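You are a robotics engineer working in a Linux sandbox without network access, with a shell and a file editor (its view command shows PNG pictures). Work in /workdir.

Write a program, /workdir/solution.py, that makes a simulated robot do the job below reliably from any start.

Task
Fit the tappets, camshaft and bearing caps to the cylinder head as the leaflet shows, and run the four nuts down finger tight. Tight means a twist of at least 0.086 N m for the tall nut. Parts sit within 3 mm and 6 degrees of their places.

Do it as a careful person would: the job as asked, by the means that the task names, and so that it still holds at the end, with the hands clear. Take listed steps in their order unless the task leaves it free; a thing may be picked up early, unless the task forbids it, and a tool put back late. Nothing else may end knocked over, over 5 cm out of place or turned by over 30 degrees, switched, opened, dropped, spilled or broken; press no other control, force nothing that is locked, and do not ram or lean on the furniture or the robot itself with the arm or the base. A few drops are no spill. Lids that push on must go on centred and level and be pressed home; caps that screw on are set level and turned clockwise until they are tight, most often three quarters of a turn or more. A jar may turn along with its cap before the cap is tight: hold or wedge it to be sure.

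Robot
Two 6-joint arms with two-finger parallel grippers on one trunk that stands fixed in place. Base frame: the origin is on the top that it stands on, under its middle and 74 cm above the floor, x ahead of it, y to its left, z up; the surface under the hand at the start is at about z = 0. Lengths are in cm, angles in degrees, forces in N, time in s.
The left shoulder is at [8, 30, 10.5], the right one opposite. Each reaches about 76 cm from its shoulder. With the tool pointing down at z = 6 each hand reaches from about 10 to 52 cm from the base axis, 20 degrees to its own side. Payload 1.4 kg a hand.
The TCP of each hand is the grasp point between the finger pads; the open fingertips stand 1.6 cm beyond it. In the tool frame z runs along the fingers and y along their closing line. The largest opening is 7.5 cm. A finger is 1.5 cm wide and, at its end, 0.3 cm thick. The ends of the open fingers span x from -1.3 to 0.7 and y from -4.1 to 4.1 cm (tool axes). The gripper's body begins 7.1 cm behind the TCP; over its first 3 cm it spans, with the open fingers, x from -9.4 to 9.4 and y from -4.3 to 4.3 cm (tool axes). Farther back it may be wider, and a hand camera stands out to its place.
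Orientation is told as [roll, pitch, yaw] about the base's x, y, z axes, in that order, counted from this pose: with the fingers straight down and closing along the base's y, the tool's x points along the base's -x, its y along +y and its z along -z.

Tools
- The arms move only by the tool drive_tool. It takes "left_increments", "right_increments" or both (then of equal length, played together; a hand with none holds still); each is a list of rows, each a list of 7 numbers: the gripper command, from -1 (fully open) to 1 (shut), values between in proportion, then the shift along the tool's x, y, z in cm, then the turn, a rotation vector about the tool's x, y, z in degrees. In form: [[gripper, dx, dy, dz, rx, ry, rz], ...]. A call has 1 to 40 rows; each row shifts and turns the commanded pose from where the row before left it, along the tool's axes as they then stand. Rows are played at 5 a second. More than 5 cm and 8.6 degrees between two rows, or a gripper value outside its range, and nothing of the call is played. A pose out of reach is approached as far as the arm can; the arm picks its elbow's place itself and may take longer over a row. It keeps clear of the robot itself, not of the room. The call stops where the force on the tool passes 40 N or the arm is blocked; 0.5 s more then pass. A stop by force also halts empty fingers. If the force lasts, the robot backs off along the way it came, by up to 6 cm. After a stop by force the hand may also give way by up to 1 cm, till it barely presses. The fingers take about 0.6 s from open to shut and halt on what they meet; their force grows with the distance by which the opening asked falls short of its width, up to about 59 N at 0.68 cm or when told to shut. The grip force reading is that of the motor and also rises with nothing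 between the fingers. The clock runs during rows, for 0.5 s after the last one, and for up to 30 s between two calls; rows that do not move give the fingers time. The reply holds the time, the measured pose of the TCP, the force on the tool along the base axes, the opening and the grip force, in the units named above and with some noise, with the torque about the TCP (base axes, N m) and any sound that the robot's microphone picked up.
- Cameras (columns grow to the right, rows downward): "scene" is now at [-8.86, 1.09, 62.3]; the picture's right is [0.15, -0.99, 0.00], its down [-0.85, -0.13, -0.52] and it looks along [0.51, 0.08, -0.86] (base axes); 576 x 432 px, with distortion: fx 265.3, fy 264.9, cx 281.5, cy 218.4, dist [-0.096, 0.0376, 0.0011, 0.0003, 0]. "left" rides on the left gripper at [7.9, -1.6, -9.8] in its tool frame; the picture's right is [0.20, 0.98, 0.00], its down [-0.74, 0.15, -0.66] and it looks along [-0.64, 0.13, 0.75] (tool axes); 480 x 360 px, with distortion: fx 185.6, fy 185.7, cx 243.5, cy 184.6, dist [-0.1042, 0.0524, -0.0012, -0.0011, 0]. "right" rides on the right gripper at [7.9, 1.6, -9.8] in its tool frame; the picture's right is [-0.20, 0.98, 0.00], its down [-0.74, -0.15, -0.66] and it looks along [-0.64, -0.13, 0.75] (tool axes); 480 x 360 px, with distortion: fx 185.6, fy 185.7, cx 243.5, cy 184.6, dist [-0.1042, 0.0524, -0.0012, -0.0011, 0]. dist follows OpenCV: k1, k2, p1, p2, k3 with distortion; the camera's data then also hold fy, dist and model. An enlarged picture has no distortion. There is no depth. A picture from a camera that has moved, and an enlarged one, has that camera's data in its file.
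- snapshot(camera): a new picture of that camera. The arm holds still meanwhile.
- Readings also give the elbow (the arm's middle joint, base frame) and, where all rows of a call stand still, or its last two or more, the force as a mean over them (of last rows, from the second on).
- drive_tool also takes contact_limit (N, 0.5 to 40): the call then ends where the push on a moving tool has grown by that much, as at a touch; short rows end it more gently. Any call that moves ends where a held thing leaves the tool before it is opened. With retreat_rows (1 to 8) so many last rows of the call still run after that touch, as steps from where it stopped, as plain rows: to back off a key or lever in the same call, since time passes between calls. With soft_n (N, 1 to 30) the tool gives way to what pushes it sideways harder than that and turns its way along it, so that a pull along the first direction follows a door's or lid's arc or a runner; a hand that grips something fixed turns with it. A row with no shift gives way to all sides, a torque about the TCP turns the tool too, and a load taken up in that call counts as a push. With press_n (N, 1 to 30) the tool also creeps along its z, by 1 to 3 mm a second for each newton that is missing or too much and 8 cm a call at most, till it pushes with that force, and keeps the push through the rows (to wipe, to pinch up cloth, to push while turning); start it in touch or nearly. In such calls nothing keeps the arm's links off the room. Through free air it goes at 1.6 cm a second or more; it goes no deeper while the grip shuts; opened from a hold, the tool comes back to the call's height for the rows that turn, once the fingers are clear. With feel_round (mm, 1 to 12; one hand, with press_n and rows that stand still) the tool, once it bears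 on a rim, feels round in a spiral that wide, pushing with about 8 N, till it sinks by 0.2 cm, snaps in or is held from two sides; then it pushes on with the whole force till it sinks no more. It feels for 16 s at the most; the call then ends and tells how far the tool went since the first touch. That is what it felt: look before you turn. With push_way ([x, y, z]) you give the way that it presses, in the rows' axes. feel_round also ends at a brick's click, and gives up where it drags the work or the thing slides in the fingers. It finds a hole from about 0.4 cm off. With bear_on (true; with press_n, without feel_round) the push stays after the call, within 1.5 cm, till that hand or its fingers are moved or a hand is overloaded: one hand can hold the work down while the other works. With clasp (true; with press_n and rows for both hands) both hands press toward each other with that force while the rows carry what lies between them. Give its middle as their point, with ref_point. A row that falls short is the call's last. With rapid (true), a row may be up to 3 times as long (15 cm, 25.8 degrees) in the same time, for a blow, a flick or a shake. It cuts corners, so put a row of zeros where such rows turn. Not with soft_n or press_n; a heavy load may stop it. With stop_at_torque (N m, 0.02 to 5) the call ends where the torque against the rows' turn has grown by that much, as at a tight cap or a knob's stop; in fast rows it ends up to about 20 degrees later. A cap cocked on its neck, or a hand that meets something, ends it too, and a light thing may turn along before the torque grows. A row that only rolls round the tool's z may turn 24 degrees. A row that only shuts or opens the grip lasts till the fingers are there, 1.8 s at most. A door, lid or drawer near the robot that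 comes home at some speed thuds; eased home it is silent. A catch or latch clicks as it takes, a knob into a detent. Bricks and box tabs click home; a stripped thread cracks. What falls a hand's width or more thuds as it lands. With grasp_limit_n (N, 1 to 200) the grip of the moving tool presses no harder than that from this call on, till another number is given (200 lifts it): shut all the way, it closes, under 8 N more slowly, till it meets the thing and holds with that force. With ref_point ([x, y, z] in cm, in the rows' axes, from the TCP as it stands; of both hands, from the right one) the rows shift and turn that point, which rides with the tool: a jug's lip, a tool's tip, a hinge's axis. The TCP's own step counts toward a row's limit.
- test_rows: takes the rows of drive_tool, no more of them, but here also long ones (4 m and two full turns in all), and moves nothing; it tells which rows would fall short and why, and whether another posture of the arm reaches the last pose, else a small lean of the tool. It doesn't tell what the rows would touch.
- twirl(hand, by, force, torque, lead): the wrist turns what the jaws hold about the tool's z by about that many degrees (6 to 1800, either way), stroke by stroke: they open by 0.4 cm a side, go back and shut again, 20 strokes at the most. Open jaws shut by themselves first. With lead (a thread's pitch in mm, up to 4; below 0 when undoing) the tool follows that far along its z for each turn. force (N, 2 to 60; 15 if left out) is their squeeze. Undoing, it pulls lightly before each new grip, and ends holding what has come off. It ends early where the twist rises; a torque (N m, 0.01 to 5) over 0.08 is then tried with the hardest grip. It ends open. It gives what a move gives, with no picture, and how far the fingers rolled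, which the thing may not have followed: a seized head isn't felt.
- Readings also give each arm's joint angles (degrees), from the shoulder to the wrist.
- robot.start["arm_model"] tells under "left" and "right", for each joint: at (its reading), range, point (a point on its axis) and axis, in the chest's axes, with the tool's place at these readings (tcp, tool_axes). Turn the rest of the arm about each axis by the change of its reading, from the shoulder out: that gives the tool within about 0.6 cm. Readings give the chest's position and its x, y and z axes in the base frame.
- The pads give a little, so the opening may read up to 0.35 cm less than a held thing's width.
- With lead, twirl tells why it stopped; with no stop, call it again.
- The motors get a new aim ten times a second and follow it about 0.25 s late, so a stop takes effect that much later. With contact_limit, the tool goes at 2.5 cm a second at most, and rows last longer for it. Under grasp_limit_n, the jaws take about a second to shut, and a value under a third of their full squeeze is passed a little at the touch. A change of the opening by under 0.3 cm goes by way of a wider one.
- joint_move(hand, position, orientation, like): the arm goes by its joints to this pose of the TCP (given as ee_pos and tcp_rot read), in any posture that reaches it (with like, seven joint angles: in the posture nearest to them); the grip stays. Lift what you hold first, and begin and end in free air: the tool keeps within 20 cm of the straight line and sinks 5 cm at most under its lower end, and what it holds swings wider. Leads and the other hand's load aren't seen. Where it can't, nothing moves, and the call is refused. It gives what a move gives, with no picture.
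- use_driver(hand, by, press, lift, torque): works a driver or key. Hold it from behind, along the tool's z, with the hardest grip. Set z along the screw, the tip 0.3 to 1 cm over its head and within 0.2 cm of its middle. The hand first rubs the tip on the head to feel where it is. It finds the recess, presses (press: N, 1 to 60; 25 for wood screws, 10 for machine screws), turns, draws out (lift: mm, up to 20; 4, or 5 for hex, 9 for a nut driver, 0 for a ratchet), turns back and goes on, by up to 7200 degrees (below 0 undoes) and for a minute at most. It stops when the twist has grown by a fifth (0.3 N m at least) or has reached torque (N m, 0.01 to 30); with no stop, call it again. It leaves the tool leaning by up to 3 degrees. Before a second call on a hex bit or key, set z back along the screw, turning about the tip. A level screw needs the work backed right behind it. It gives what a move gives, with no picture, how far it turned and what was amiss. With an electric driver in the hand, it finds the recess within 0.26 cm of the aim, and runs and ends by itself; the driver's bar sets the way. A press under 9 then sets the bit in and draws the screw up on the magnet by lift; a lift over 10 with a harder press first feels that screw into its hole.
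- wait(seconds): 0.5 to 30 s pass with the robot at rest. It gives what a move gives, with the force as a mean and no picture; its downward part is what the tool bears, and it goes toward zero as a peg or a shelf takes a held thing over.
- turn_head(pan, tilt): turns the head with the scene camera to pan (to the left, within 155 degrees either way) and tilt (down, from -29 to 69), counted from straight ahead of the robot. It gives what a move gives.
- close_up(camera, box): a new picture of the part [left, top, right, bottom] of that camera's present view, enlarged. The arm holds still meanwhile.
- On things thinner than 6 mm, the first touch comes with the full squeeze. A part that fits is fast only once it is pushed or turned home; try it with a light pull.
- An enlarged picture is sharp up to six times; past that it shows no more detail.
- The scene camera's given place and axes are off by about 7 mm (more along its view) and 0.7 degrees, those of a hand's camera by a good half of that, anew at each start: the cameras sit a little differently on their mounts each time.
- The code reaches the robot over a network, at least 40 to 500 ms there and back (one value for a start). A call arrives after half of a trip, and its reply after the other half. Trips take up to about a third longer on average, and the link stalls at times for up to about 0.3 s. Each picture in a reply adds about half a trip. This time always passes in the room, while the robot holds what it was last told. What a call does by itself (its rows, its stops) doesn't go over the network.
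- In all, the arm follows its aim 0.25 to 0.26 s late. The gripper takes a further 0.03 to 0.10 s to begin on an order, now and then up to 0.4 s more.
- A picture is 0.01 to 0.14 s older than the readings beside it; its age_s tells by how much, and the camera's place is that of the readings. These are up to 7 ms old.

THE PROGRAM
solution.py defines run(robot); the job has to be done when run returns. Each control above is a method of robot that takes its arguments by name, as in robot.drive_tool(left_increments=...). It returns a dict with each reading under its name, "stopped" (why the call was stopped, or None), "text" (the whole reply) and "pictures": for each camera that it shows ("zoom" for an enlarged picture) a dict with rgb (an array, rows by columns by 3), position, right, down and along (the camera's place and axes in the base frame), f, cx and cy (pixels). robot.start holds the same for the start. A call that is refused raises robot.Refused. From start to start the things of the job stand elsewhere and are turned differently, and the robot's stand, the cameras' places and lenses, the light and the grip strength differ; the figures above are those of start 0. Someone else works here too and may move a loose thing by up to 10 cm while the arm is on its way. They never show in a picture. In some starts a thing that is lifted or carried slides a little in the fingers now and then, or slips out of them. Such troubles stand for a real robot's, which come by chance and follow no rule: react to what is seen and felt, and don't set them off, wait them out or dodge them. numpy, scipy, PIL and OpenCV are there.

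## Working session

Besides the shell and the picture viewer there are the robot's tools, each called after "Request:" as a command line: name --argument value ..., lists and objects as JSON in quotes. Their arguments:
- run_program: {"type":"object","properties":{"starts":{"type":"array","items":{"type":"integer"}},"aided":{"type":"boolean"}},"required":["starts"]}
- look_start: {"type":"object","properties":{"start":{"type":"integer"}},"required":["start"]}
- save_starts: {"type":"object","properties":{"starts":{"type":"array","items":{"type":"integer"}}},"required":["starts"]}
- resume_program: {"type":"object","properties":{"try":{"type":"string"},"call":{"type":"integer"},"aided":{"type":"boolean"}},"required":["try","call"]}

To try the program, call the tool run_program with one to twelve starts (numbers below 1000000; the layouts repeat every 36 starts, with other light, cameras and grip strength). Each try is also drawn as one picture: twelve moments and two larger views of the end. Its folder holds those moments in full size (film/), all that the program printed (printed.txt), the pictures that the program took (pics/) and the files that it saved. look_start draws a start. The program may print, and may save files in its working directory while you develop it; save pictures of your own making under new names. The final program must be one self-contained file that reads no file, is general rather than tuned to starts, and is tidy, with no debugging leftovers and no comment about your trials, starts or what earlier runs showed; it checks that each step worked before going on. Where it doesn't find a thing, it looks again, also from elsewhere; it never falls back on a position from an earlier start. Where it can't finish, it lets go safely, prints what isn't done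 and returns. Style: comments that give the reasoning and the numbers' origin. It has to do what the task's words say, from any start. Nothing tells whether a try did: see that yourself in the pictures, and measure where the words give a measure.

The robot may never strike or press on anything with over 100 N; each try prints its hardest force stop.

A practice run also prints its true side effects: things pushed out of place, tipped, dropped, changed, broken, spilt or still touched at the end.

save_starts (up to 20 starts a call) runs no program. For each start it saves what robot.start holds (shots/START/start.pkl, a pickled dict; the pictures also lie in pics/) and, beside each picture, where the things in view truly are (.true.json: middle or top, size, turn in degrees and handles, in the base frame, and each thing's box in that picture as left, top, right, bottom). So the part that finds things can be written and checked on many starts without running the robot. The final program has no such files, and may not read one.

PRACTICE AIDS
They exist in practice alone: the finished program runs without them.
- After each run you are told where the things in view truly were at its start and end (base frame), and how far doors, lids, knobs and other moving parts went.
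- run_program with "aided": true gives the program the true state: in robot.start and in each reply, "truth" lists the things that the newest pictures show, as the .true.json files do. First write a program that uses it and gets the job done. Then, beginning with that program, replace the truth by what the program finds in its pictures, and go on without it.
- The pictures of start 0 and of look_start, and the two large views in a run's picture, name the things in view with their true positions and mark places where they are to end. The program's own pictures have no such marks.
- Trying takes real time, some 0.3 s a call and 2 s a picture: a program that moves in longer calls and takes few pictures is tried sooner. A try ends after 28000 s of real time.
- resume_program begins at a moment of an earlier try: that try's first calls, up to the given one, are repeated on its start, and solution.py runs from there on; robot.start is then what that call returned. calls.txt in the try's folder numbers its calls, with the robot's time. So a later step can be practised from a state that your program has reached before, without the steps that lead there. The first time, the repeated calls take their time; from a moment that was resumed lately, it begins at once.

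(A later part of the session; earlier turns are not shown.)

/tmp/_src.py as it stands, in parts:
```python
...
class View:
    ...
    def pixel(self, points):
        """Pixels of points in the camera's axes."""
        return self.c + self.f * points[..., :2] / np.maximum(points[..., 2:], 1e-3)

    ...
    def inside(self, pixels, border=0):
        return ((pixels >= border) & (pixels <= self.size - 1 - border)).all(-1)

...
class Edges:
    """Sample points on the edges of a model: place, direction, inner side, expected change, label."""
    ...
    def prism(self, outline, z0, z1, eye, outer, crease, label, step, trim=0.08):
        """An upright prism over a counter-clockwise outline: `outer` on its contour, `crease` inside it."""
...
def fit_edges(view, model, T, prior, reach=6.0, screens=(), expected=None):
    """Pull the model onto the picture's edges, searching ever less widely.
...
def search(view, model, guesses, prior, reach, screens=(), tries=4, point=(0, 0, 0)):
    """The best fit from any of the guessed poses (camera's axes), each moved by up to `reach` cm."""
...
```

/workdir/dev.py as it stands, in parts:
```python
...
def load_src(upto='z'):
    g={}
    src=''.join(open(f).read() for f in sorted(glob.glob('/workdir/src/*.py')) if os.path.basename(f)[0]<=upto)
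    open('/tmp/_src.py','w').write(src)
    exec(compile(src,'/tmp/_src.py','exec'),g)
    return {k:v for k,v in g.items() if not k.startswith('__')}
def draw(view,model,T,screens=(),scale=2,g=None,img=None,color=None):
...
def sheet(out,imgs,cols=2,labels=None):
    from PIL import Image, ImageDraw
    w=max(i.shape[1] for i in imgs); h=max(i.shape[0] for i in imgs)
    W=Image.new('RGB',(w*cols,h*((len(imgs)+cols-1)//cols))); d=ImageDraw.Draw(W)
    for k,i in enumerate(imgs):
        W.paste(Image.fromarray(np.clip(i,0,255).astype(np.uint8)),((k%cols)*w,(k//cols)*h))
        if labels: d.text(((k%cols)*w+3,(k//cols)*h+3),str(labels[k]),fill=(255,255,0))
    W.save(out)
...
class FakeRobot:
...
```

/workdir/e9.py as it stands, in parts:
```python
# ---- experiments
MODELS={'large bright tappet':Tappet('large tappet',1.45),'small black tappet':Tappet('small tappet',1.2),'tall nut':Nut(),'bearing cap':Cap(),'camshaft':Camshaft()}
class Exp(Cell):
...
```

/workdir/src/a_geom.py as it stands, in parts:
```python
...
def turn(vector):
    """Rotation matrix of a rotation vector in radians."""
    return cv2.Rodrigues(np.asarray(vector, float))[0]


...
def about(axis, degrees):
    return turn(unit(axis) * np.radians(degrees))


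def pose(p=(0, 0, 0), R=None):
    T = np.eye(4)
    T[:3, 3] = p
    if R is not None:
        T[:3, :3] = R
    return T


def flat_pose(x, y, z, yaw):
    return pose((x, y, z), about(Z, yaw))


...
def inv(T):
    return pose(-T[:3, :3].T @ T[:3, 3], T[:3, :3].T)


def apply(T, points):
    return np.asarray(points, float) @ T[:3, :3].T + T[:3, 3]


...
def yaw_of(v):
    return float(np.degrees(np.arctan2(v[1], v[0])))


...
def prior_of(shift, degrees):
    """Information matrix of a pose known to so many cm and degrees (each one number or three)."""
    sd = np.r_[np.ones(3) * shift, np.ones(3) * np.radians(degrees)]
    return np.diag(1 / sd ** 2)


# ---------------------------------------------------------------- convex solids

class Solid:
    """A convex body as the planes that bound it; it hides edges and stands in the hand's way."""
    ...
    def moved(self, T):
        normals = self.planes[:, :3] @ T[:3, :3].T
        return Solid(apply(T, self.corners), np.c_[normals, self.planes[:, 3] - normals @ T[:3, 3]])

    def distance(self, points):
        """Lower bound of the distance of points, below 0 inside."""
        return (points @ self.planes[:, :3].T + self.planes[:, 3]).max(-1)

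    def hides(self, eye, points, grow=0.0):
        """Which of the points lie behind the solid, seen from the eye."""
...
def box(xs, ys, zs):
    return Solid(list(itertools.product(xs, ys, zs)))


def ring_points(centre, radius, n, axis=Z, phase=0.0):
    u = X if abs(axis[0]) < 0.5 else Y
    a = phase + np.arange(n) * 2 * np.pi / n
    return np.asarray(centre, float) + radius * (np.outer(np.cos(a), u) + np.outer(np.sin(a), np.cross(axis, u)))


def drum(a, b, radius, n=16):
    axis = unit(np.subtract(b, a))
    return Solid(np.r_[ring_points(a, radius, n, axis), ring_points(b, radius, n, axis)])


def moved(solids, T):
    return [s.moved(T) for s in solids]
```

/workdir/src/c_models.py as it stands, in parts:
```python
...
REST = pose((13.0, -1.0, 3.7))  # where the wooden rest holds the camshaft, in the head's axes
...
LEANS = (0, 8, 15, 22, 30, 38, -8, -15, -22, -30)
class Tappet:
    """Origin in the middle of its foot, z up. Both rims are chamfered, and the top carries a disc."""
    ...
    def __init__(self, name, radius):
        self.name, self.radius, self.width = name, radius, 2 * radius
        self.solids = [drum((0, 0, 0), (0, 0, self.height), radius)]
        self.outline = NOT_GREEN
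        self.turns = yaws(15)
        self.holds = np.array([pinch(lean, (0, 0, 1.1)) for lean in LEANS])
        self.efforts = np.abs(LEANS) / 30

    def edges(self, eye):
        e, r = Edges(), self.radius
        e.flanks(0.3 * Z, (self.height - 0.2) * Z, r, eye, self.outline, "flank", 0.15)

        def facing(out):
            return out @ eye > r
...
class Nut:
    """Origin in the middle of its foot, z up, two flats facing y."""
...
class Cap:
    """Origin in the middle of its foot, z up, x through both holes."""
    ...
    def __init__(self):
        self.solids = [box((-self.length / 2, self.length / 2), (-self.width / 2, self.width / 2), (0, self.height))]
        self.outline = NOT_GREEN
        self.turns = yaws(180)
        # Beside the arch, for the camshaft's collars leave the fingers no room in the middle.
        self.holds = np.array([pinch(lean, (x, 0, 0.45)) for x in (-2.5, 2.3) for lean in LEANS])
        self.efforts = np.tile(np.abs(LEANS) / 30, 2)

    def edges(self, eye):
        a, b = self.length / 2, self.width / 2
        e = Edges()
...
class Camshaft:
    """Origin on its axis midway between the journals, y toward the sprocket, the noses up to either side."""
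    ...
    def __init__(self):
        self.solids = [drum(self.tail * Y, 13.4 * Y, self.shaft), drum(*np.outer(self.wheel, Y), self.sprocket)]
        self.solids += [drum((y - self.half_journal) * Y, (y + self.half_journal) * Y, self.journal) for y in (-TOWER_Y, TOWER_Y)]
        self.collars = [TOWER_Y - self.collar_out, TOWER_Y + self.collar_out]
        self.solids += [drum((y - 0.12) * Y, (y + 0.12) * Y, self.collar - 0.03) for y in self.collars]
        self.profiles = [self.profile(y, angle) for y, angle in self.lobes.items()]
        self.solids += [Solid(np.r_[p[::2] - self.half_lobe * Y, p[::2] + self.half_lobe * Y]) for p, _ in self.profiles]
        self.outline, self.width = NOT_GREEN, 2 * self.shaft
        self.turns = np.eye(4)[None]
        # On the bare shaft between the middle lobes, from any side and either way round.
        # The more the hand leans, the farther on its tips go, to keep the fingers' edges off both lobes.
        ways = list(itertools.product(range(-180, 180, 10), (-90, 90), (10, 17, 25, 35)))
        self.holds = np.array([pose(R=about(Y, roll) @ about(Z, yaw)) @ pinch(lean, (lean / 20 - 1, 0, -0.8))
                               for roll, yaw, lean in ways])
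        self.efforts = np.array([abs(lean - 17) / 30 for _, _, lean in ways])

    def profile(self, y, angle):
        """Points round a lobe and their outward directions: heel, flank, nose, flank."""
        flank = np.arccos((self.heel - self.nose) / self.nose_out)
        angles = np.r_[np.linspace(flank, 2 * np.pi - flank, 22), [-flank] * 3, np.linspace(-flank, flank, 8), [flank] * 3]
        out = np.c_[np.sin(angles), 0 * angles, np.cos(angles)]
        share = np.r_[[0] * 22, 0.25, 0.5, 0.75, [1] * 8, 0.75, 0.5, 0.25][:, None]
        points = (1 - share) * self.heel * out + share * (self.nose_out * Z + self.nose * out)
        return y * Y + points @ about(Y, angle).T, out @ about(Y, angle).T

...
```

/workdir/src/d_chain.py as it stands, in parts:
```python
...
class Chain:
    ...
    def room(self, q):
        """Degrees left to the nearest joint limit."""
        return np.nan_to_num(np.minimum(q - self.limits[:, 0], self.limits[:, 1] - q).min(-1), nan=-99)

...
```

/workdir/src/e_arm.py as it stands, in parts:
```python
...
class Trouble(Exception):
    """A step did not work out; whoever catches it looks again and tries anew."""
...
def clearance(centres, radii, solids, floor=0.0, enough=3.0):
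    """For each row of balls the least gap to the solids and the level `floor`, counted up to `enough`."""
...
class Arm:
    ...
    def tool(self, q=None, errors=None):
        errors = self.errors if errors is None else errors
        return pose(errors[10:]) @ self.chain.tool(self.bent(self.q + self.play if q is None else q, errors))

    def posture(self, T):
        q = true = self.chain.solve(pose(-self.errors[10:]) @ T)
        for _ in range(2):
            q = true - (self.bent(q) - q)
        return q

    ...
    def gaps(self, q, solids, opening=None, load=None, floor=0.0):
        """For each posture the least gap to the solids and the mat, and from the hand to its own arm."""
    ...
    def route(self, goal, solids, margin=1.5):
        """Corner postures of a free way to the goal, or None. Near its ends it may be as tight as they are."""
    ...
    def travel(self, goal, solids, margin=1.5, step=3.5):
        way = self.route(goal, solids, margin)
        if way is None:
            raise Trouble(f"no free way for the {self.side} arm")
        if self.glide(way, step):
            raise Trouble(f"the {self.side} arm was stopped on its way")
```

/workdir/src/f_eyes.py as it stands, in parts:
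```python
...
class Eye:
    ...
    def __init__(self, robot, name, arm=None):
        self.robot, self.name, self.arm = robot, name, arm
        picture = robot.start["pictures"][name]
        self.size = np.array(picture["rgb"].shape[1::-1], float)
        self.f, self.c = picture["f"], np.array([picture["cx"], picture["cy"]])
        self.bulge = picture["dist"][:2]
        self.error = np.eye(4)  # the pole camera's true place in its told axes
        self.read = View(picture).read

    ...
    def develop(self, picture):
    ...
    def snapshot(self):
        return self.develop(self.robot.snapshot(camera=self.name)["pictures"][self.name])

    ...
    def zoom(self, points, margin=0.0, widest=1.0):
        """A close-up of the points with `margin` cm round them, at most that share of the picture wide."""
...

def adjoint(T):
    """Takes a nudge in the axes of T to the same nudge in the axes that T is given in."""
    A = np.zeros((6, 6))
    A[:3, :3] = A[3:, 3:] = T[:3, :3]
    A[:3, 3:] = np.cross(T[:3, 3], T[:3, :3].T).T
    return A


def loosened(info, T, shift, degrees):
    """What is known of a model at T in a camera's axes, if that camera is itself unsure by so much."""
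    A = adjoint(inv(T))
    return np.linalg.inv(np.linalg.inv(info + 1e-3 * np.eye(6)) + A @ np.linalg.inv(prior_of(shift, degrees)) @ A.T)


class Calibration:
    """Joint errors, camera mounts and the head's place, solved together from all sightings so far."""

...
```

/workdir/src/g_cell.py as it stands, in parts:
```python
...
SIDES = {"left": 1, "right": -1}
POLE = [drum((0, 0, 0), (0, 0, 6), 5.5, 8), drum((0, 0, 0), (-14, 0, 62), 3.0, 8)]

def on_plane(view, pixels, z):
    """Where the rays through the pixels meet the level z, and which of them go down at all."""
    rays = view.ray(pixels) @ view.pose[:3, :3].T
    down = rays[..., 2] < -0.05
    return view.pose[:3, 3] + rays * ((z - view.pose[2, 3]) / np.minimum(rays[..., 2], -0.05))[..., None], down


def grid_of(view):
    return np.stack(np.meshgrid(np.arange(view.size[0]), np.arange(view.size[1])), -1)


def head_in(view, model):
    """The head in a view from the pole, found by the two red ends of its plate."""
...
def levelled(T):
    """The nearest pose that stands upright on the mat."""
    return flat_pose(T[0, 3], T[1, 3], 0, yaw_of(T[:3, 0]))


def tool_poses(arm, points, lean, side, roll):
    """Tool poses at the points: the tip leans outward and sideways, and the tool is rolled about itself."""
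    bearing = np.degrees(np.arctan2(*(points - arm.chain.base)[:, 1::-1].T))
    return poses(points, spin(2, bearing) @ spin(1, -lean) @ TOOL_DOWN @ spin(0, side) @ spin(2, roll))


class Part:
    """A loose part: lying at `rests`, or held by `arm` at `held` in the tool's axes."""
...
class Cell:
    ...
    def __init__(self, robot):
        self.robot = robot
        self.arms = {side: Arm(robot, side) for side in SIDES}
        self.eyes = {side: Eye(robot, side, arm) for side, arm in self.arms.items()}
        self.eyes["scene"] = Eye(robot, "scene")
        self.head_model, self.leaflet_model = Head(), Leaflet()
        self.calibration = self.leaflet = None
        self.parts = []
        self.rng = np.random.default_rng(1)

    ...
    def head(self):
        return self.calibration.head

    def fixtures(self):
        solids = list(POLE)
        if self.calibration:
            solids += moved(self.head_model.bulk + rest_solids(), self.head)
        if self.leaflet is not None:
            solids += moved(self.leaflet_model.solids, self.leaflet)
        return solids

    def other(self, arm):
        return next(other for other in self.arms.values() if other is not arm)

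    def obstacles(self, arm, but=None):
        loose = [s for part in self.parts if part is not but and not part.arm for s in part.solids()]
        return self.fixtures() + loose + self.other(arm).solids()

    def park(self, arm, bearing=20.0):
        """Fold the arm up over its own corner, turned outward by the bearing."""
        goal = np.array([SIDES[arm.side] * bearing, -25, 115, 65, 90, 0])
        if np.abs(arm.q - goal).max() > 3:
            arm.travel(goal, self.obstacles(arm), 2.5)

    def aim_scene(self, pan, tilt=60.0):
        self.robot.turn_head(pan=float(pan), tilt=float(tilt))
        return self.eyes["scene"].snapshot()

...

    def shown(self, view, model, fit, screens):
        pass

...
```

View /workdir/v/a.png

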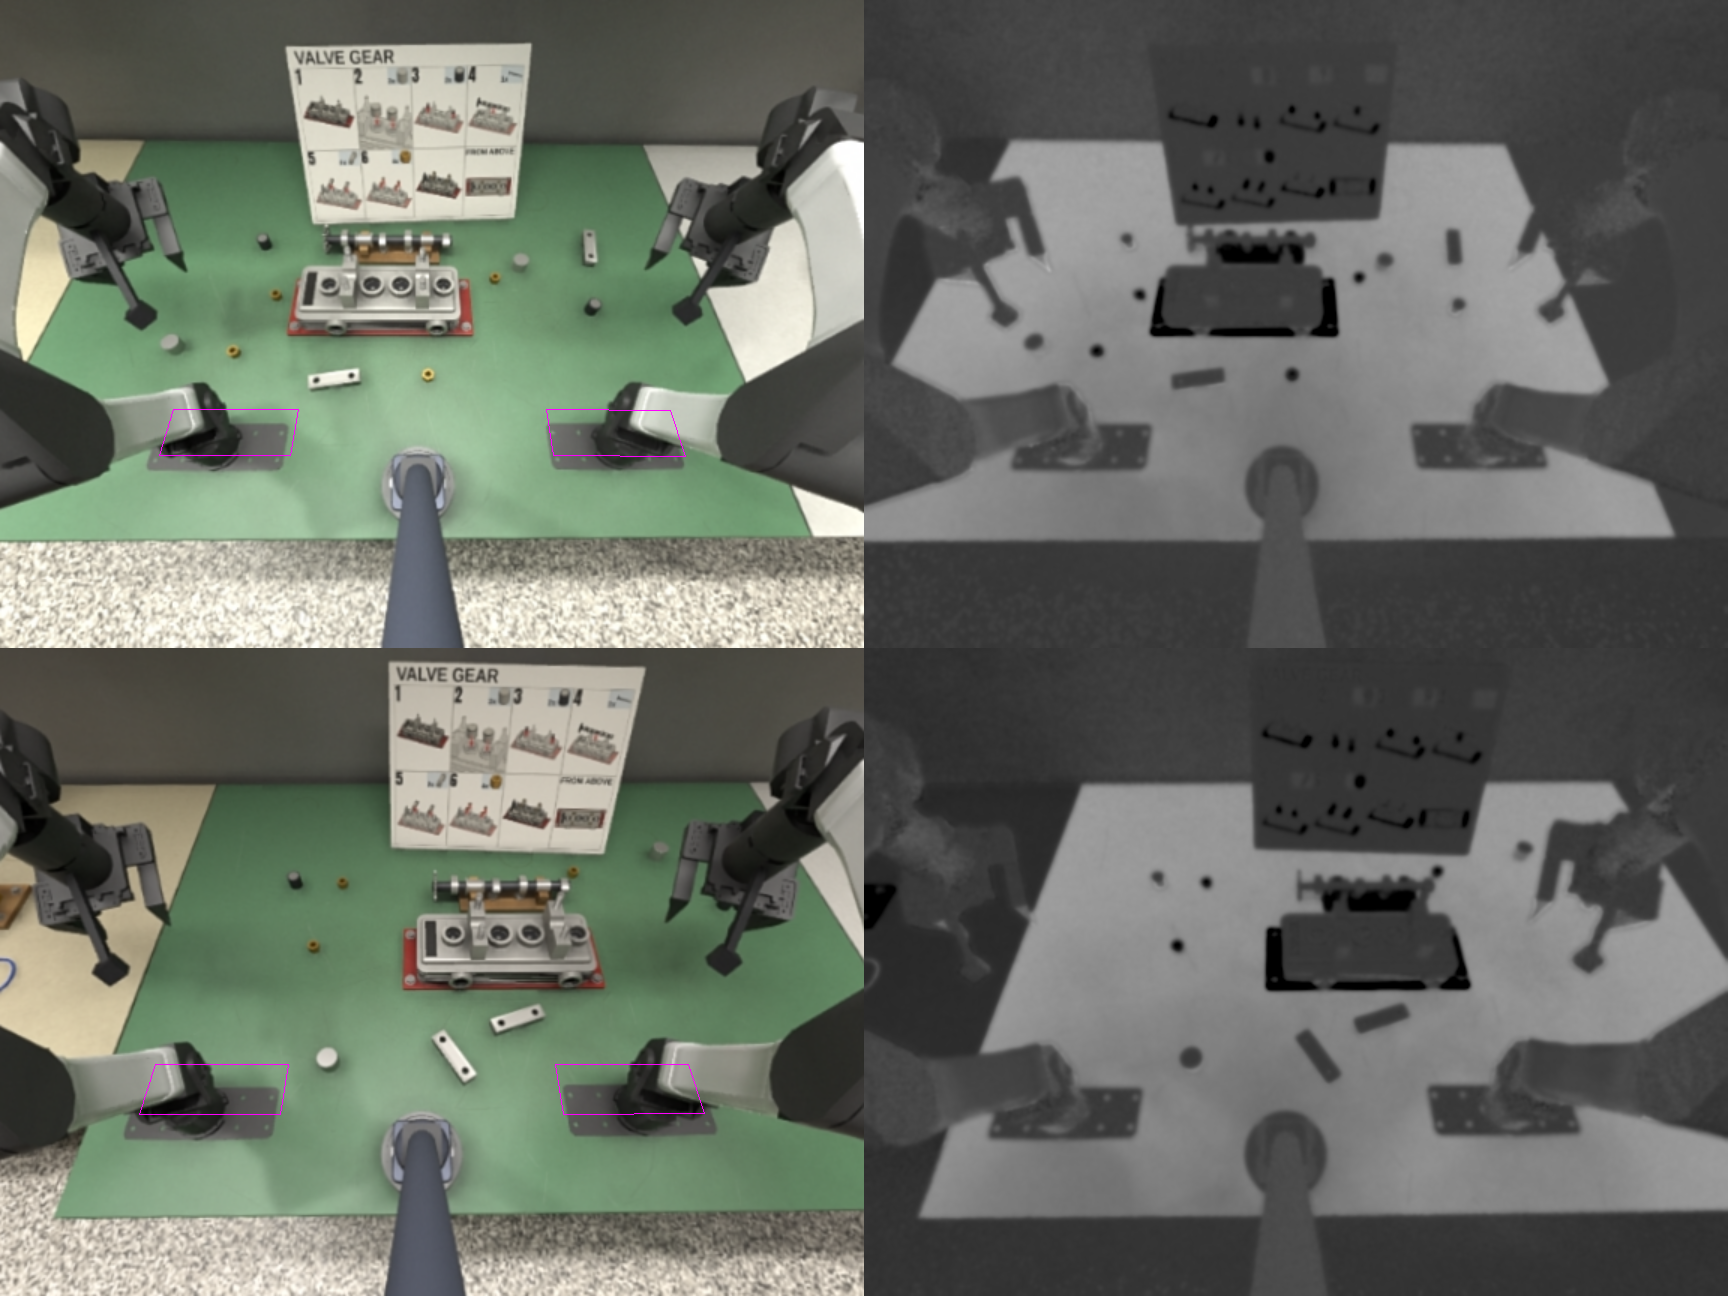

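```bash
cd /workdir && python3 - <<'EOF'
p='src/a_geom.py'; s=open(p).read()
s=s.replace('''# ---------------------------------------------------------------- convex solids
''','''def adjoint(T):
    """Takes a nudge in the axes of T to the same nudge in the axes that T is given in."""
    A = np.zeros((6, 6))
    A[:3, :3] = A[3:, 3:] = T[:3, :3]
    A[:3, 3:] = np.cross(T[:3, 3], T[:3, :3].T).T
    return A


def prior_at(T, shift, degrees, point=(0, 0, 0)):
    """A prior for nudges of T, told for one of the model's points and in the axes that T is given in."""
    A = adjoint(pose(-T[:3, :3] @ point, T[:3, :3]))
    return A.T @ prior_of(shift, degrees) @ A


# ---------------------------------------------------------------- convex solids
''')
s=s.replace('''def moved(solids, T):
    return [s.moved(T) for s in solids]
''','''def moved(solids, T):
    return [s.moved(T) for s in solids]


def corners_of(solids):
    return np.concatenate([s.corners for s in solids])


def in_sight(eye, points, solids, grow=0.0):
    seen = np.ones(len(points), bool)
    for solid in solids:
        seen[seen] = ~solid.hides(eye, points[seen], grow)
    return seen
''')
open(p,'w').write(s)

p='src/f_eyes.py'; s=open(p).read()
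a=s.index('def adjoint'); b=s.index('def loosened')
s=s[:a]+s[b:]
open(p,'w').write(s)

p='src/c_models.py'; s=open(p).read()
s=s.replace('''        self.efforts = np.abs(LEANS) / 30

    def edges(self, eye):
        e, r = Edges(), self.radius''','''        self.efforts = np.abs(LEANS) / 30
        self.middle, self.length = self.height / 2 * Z, 4.0
        self.lies = [(np.eye(4), 0), (pose(radius * Z, about(Y, 90)), 360), (pose(self.height * Z, about(Y, 180)), 0)]

    def edges(self, eye):
        e, r = Edges(), self.radius''')
s=s.replace('''        self.efforts = np.abs(LEANS) / 30

    def edges(self, eye):
        e = Edges()
        e.prism(self.corners''','''        self.efforts = np.abs(LEANS) / 30
        self.middle, self.length = self.height / 2 * Z, 2.5
        self.lies = [(np.eye(4), 60), (pose(self.across / 2 * Z, about(X, 90)), 180)]

    def edges(self, eye):
        e = Edges()
        e.prism(self.corners''')
s=s.replace('''        self.efforts = np.tile(np.abs(LEANS) / 30, 2)
''','''        self.efforts = np.tile(np.abs(LEANS) / 30, 2)
        self.middle = self.height / 2 * Z
        self.lies = [(np.eye(4), 180), (pose(self.width / 2 * Z, about(X, 90)), 360), (pose(self.height * Z, about(X, 180)), 180)]
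''')
s=s.replace('''        self.efforts = np.array([abs(lean - 17) / 30 for _, _, lean in ways])
''','''        self.efforts = np.array([abs(lean - 17) / 30 for _, _, lean in ways])
        self.middle, self.length = Y, 24.3
        self.lies = [(self.on_mat(0), 360)]

    def on_mat(self, roll):
        """On the mat it rests on its sprocket and its last lobe."""
        low = -(self.profiles[0][0] @ about(Y, roll)[2]).min()
        slope = (self.sprocket - low) / (self.wheel[0] + 9.6)
        return pose((low + 9.6 * slope) * Z, turn(slope * X) @ about(Y, roll))
''')
open(p,'w').write(s)

p='src/g_cell.py'; s=open(p).read()
s=s.replace('''POLE = [drum((0, 0, 0), (0, 0, 6), 5.5, 8), drum((0, 0, 0), (-14, 0, 62), 3.0, 8)]''',
'''# The camera's pole with its foot, and the plates that the arms stand on.
STAND = [drum((0, 0, 0), (0, 0, 5), 5.3, 12), drum((0, 0, 0), (-14, 0, 62), 2.6, 8)]
STAND += [box((1.5, 9.1), (y - 10.2, y + 10.2), (0, 0.8)) for y in (-30, 30)]''')
s=s.replace("solids = list(POLE)","solids = list(STAND)")
s=s.replace('''        self.calibration = self.leaflet = None''','''        self.calibration = self.leaflet = self.mat = None''')
s=s.replace('''            solids += moved(self.leaflet_model.solids, self.leaflet)
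''','''            solids += moved(self.leaflet_model.solids, self.leaflet)
        if self.mat is not None:  # a wall stands along the mat's far edge
            far = apply(inv(self.head), self.mat.corners)[:, 0].max()
            solids.append(box((far, far + 10), (-120, 120), (0, 120)).moved(self.head))
''')
open(p,'w').write(s)
EOF
cat > src/h_find.py <<'EOF'


# ---------------------------------------------------------------- finding the loose parts

def greenness(view, sigma=0.8):
    """Log of green over red: about 0.45 on the mat and 0 on metal, whatever the light."""
    soft = view.soft(sigma)
    return np.log((soft[..., 1] + 12) / (soft[..., 0] + 12))


def silhouette(view, solids, grow=0.0):
    """The pixels that solids (base axes) cover, each grown by so many cm."""
    mask = np.zeros(view.size[::-1], np.uint8)
    for solid in solids:
        q = apply(inv(view.pose), solid.corners)
        front, back = q[q[:, 2] >= 2], q[q[:, 2] < 2]
        if len(front):
            cuts = front[:, None] + (back - front[:, None]) * ((2 - front[:, 2:]) / (back[:, 2] - front[:, 2:]))[..., None]
            q = np.r_[front, cuts.reshape(-1, 3)]
            pixels = view.pixel(q[:, None] + ring_points((0, 0, 0), grow, 6)).reshape(-1, 2)
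            cv2.fillConvexPoly(mask, cv2.convexHull(np.rint(pixels).astype(np.int32)), 1)
    return mask > 0


def mat_in(view):
    """The mat as a thin solid: the hull of the picture's large green areas."""
    green = greenness(view, 1.5)
    green = (green > np.percentile(green, 90) - 0.17).astype(np.uint8)
    _, labels, stats, _ = cv2.connectedComponentsWithStats(cv2.erode(green, np.ones((3, 3))))
    ground, down = on_plane(view, grid_of(view), 0.0)
    points = ground[down & (labels > 0) & (stats[labels, cv2.CC_STAT_AREA] > 300)][:, :2]
    outline = cv2.approxPolyDP(cv2.convexHull(points.astype(np.float32)), 1.0, True)[:, 0]
    return Solid([(x, y, z) for x, y in outline for z in (-50, 50)])


def leaflet_in(view, model, head, screens):
    """The card stands behind the head and faces the same way, give or take."""
    guesses = [inv(view.pose) @ head @ flat_pose(x, y, 0, yaw) for x in (27, 34) for y in (-6, 6) for yaw in (-10, 0, 10)]
    return search(view, model, guesses, prior_of((6, 6, 0.5), (0.7, 0.7, 6)), 8.0, screens, 8, 13 * Z)


def lying(model, lie, yaw, spot):
    """A model in one of its ways to lie, turned by the yaw, with its middle over the spot."""
    T = flat_pose(0, 0, 0, yaw) @ lie
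    return pose((np.asarray(spot) - apply(T, model.middle)) * [1, 1, 0]) @ T


class Patch:
    """A connected part of a picture that is neither mat nor anything known."""

    def __init__(self, view, mask):
        self.mask, pixels = mask, np.argwhere(mask)[:, ::-1]
        self.points = on_plane(view, pixels, 1.2)[0]
        self.middle = self.points.mean(0)
        self.area = len(pixels) * (np.linalg.norm(self.middle - view.pose[:3, 3]) / view.f) ** 2
        way = np.linalg.eigh(np.cov((self.points - self.middle)[:, :2].T) + 1e-6 * np.eye(2))[1][:, 1]
        self.yaw, self.length = yaw_of(way), np.ptp(self.points[:, :2] @ way)
        colours = np.log(view.soft(0.7)[mask] + 12)
        self.brass = np.mean(colours[:, 0] - colours[:, 2] > 0.45)


class Finder(Cell):
    """Looks for the loose parts."""

    def __init__(self, robot):
        super().__init__(robot)
        self.large, self.small = Tappet("large tappet", 1.45), Tappet("small tappet", 1.2)
        self.camshaft, self.cap, self.nut = Camshaft(), Cap(), Nut()
        self.wanted = {self.large: 2, self.small: 2, self.camshaft: 1, self.cap: 2, self.nut: 4}
        self.unseen = None

    def missing(self):
        return [model for model, count in self.wanted.items() if sum(p.model is model for p in self.parts) < count]

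    def known(self):
        return (self.fixtures() + [s for part in self.parts for s in part.solids()]
                + [s for arm in self.arms.values() for s in arm.solids()])

    def find_room(self):
        """The mat with the wall behind it, and the leaflet."""
        bearing = yaw_of(apply(self.head, 30 * X))
        for pan, tilt in ((0, 60), (bearing, 50), (bearing - 20, 45), (bearing + 20, 55)):
            view = self.aim_scene(pan, tilt)
            if self.mat is None:
                self.mat = mat_in(view)
            screens = moved([s for arm in self.arms.values() for s in arm.solids()], inv(view.pose))
            fit = leaflet_in(view, self.leaflet_model, self.head, screens)
            self.shown(view, self.leaflet_model, fit, screens)
            if fit.score > 0.6 and fit.count > 80:
                self.leaflet = levelled(view.pose @ fit.T)
                return
        raise Trouble("the leaflet is not to be seen")

    def patches(self, view):
        ground, down = on_plane(view, grid_of(view), 0.0)
        free = down & (self.mat.distance(ground) < -1.0) & ~silhouette(view, self.known(), 0.6)
        if free.sum() < 100:
            return []
        green, light = greenness(view), view.soft(0.8)[..., 1]
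        strange = (green < np.median(green[free]) - 0.15) | (light < 0.3 * np.median(light[free]))
        strange = cv2.morphologyEx(strange.astype(np.uint8), cv2.MORPH_CLOSE, np.ones((3, 3))) * free
        count, labels, stats, _ = cv2.connectedComponentsWithStats(strange)
        found = [Patch(view, labels == i) for i in range(1, count) if stats[i, cv2.CC_STAT_AREA] > 5]
        return sorted((patch for patch in found if patch.area > 0.6), key=lambda patch: -patch.area)

    def fit_part(self, view, model, guesses, reach, screens, prior=((2, 2, 0.3), (1, 1, 10)), tries=3):
        """The best fit from guesses in base axes; `prior` tells in base axes how far they may be off."""
        fit = search(view, model, [inv(view.pose) @ T for T in guesses], prior_at(guesses[0], *prior, model.middle),
                     reach, screens, tries, model.middle)
        if model is self.camshaft and fit.score > 0.3 and prior[1][2] > 5:
            fit = self.fit_roll(view, fit, screens)
        return fit

    def fit_roll(self, view, fit, screens):
        """Only the lobes show how the camshaft is rolled, so try it all round."""
        prior = prior_of(0.5, (2, 15, 2))
        fits = [fit_edges(view, self.camshaft, fit.T @ pose(R=about(Y, roll)), prior, 5.0, screens) for roll in range(0, 360, 30)]
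        return max(fits, key=lambda fit: fit.score)

    def identify(self, view, patch):
        """The part that explains the patch, if any. Standing parts are tried before toppled ones."""
        screens = moved(self.known(), inv(view.pose))
        models = [m for m in self.missing() if (m is self.nut) == (patch.brass > 0.4) or patch.length > 4]
        models = [m for m in models if m is not self.camshaft or patch.length > 4]
        best = (0.0, None, None)
        for rank in range(3):
            for model in (m for m in models if len(m.lies) > rank):
                lie, period = model.lies[rank]
                if model.length > 8 and patch.length > 5:
                    along = 90 * (model is self.camshaft)
                    yaws = [patch.yaw + along + flip + off for flip in range(0, period, 180) for off in (0, -6, 6, -14, 14)]
                else:
                    yaws = range(0, max(period, 1), 15)
                reach = 1.0 + 0.5 * min(abs(model.length - patch.length), 16)
                fit = self.fit_part(view, model, [lying(model, lie, yaw, patch.middle) for yaw in yaws], reach, screens)
                T = view.pose @ fit.T
                covered = (silhouette(view, moved(model.solids, T), 0.2) & patch.mask).sum() / patch.mask.sum()
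                merit = fit.score * fit.count / (fit.count + 8) * min(1.0, 0.75 + covered / 2) * (covered > 0.1)
                self.shown(view, model, fit, screens, f"rank {rank} merit {merit:.2f} covered {covered:.2f}")
                if merit > best[0]:
                    best = (merit, model, T)
            if best[0] > 0.68:
                break
        return Part(*best[1:]) if best[0] > 0.55 else None

    def scan(self, eye):
        """Take a picture, and a close-up of each patch in it."""
        view = eye.snapshot()
        hidden = silhouette(view, self.known(), 1.5)
        q = apply(inv(view.pose), self.unseen)
        u, v = np.clip(np.rint(view.pixel(q)).astype(int), 0, view.size - 1).T
        self.unseen = self.unseen[hidden[v, u] | (q[:, 2] < 2) | ~view.inside(view.pixel(q), 10)]
        for patch in self.patches(view)[:20]:
            if not self.missing() or silhouette(view, self.known(), 0.6)[patch.mask].mean() > 0.8:
                continue
            close = eye.zoom(patch.points, 3.0)
            for _ in range(3):  # parts that lie close together make one patch
                near = [p for p in self.patches(close) if np.linalg.norm(p.middle - patch.middle) < 1.5 + patch.length / 2]
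                part = self.identify(close, near[0]) if near and self.missing() else None
                if part is None:
                    break
                self.parts.append(part)

    def viewpoint(self, arm):
        """A free posture whose camera sees the most of the unseen mat, and how much that is."""
        n, rng, eye, solids = 400, self.rng, self.eyes[arm.side], self.obstacles(arm)
        points = self.unseen[rng.integers(len(self.unseen), size=n)] + rng.uniform((-12, -12, 12), (8, 12, 26), (n, 3))
        q = arm.posture(tool_poses(arm, points, rng.uniform(-10, 50, n), rng.normal(0, 12, n), rng.uniform(-110, 110, n)))
        q = q[arm.chain.room(q) > 3][:80]
        q = q[arm.gaps(q, solids) > 2.5] if len(q) else q
        seen = []
        for camera in arm.tool(q) @ arm.mount if len(q) else ():
            pixels, shown = eye.pixels(self.unseen, camera)
            shown &= (np.abs(pixels / eye.size - (0.5, 0.3)) < (0.4, 0.24)).all(1)  # the fingers fill the lower half
            shown &= np.linalg.norm(self.unseen - camera[:3, 3], axis=1) < 50
            seen.append(in_sight(camera[:3, 3], self.unseen[shown], solids, 0.7).sum())
        return (max(seen), q[np.argmax(seen)]) if seen else (0, None)

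    def survey(self, needed=None):
        """Forget the loose parts and find them anew: from the pole, then with the hands wherever that can't see."""
        self.parts = [part for part in self.parts if part.fitted]
        cells = np.array([(x, y, 1.0) for x in np.arange(-15, 75, 2.0) for y in np.arange(-70, 71, 2.0)])
        reach = np.min([np.linalg.norm(cells - arm.chain.base, axis=1) for arm in self.arms.values()], axis=0)
        cells = cells[(self.mat.distance(cells) < -2) & (reach > 7) & (reach < 62)]
        self.unseen = cells[clearance(cells[:, None], 0.0, self.fixtures(), -9) > 0.7]
        for bearing in (20, -10):
            for arm in self.arms.values():
                self.park(arm, bearing)
            self.aim_scene(0)
            if self.camshaft in self.missing():
                self.check_rest()
            self.scan(self.eyes["scene"])
            if not self.missing():
                return
        for _ in range(10):
            if not self.missing() or not len(self.unseen):
                break
            (count, q), arm = max(((self.viewpoint(arm), arm) for arm in self.arms.values()), key=lambda v: v[0][0])
            if count and arm.route(q, self.obstacles(arm), 2.5):
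                arm.travel(q, self.obstacles(arm), 2.5)
                self.scan(self.eyes[arm.side])
                self.park(arm)

    def check_rest(self):
        T = self.head @ REST
        view = self.eyes["scene"].zoom(apply(T, corners_of(self.camshaft.solids)), 2.0)
        screens = moved(self.known(), inv(view.pose))
        fit = self.fit_part(view, self.camshaft, [T, T @ flat_pose(0, 0, 0, 180)], 1.0, screens, ((0.5, 0.5, 0.3), (1, 1, 6)))
        self.shown(view, self.camshaft, fit, screens, "rest")
        if fit.score > 0.6:
            self.parts.append(Part(self.camshaft, view.pose @ fit.T))
EOF
sed -i 's/def shown(self, view, model, fit, screens):/def shown(self, view, model, fit, screens, note=""):/' src/g_cell.py
cat > t14.py <<'EOF'
from dev import *
G=load_src('h'); globals().update(G)
import cv2
imgs=[]
for n in range(20):
    r=FakeRobot(n); c=Finder(r); v=c.eyes['scene'].develop(r.start['pictures']['scene'])
    fit=head_in(v,c.head_model); c.calibration=Calibration(c.eyes,levelled(v.pose@fit.T))
    c.mat=mat_in(v); t=time.time()
    screens = moved([s for arm in c.arms.values() for s in arm.solids()], inv(v.pose))
    f=leaflet_in(v,c.leaflet_model,c.head,screens); c.leaflet=levelled(v.pose@f.T)
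    tr=[t_ for t_ in json.load(open(f'shots/{n}/pics/000_scene.true.json'))['things'] if t_['name']=='leaflet'][0]
    M=apply(inv(c.head),c.mat.corners)
    print(n,'%.2f'%f.score,f.count,c.leaflet[:2,3]-tr['centre'][:2],'%.1f'%(yaw_of(c.leaflet[:3,0])-tr['yaw']-90),'inhead',apply(inv(c.head),tr['centre'])[:2],'%.0f'%(tr['yaw']+90-yaw_of(c.head[:3,0])),'mat',M[:,:2].min(0),M[:,:2].max(0),'%.1f'%(time.time()-t))
    im=draw(v,c.leaflet_model,f.T,screens,1,G)
    K=silhouette(v,c.known(),0.6); im[K]=im[K]*0.6+np.array([0,0,100])
    for p in c.patches(v): im[p.mask]=(255,0,0)
    if n in (0,3,5,10,12,16,17,18,19): imgs.append(im)
sheet('v/a.png',imgs,3)
EOF
python3 t14.py
```

```text
0 0.62 164 [0.58 1.02] -0.5 inhead [31.14 -5.13] 3 mat [-37.36 -59.33] [48.91 61.45] 0.3
1 0.64 139 [0.05 0.21] -1.1 inhead [32.27  3.58] -3 mat [-37.73 -58.52] [45.82 59.19] 0.3
2 0.67 164 [ 0.57 -0.43] 1.1 inhead [34.88  5.21] 4 mat [-37.46 -60.16] [46.93 58.75] 0.3
3 0.74 145 [1.44 1.35] 1.3 inhead [33.58  9.71] 6 mat [-37.73 -59.66] [47.5  59.77] 0.3
4 0.75 134 [2.21 0.58] -0.5 inhead [30.74 -4.69] 7 mat [-37.19 -59.04] [48.49 60.9 ] 0.3
5 0.63 164 [ 0.38 -0.79] -0.7 inhead [33.97  1.38] 1 mat [-37.21 -59.38] [46.56 59.63] 0.2
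6 0.79 106 [ 1.19 -0.04] 0.7 inhead [33.8   9.26] 0 mat [-37.78 -59.89] [47.47 59.43] 0.3
7 0.86 108 [ 1.48 -0.06] 0.6 inhead [34.09 -9.94] 4 mat [-37.2 -59.9] [48.14 60.28] 0.3
8 0.65 164 [ 1.59 -0.28] -0.3 inhead [32.82  1.77] 1 mat [-37.43 -60.  ] [48.7  61.55] 0.3
9 0.66 140 [1.34 0.54] 0.3 inhead [33.52 -7.79] -4 mat [-37.37 -59.91] [46.64 60.32] 0.3
10 0.67 147 [-1.4  -0.36] 1.5 inhead [ 34.11 -10.95] 2 mat [-37.52 -59.11] [45.92 58.35] 0.3
11 0.68 159 [-3.41  0.67] -0.5 inhead [35.58  3.48] 1 mat [-37.08 -58.51] [45.15 58.92] 0.3
12 0.66 164 [0.06 0.32] -1.2 inhead [34.61 -1.2 ] -4 mat [-37.84 -59.36] [46.03 59.29] 0.3
13 0.63 164 [ 0.79 -1.79] 0.4 inhead [33.57  2.89] -2 mat [-37.84 -61.08] [47.91 58.35] 0.3
14 0.94 91 [ 0.2  -1.28] 0.1 inhead [34.93  0.67] -2 mat [-37.67 -60.96] [47.78 59.48] 0.3
15 0.72 119 [-0.04  1.  ] 0.4 inhead [36.36 -2.18] -3 mat [-37.61 -61.01] [47.91 60.95] 0.3
16 0.65 140 [-0.81  0.67] -1.0 inhead [34.66 -1.3 ] 3 mat [-37.16 -58.84] [45.57 60.25] 0.4
17 0.58 144 [-1.54  0.86] 0.0 inhead [ 31.4  -10.03] 2 mat [-36.43 -58.34] [52.04 59.23] 0.3
18 0.65 164 [ 0.54 -0.12] -0.8 inhead [32.01  6.17] -3 mat [-37.34 -60.01] [48.44 60.99] 0.4
19 0.92 85 [ 1.34 -0.06] -0.3 inhead [33.31 -8.46] 3 mat [-37.55 -60.02] [49.18 58.56] 0.3
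```

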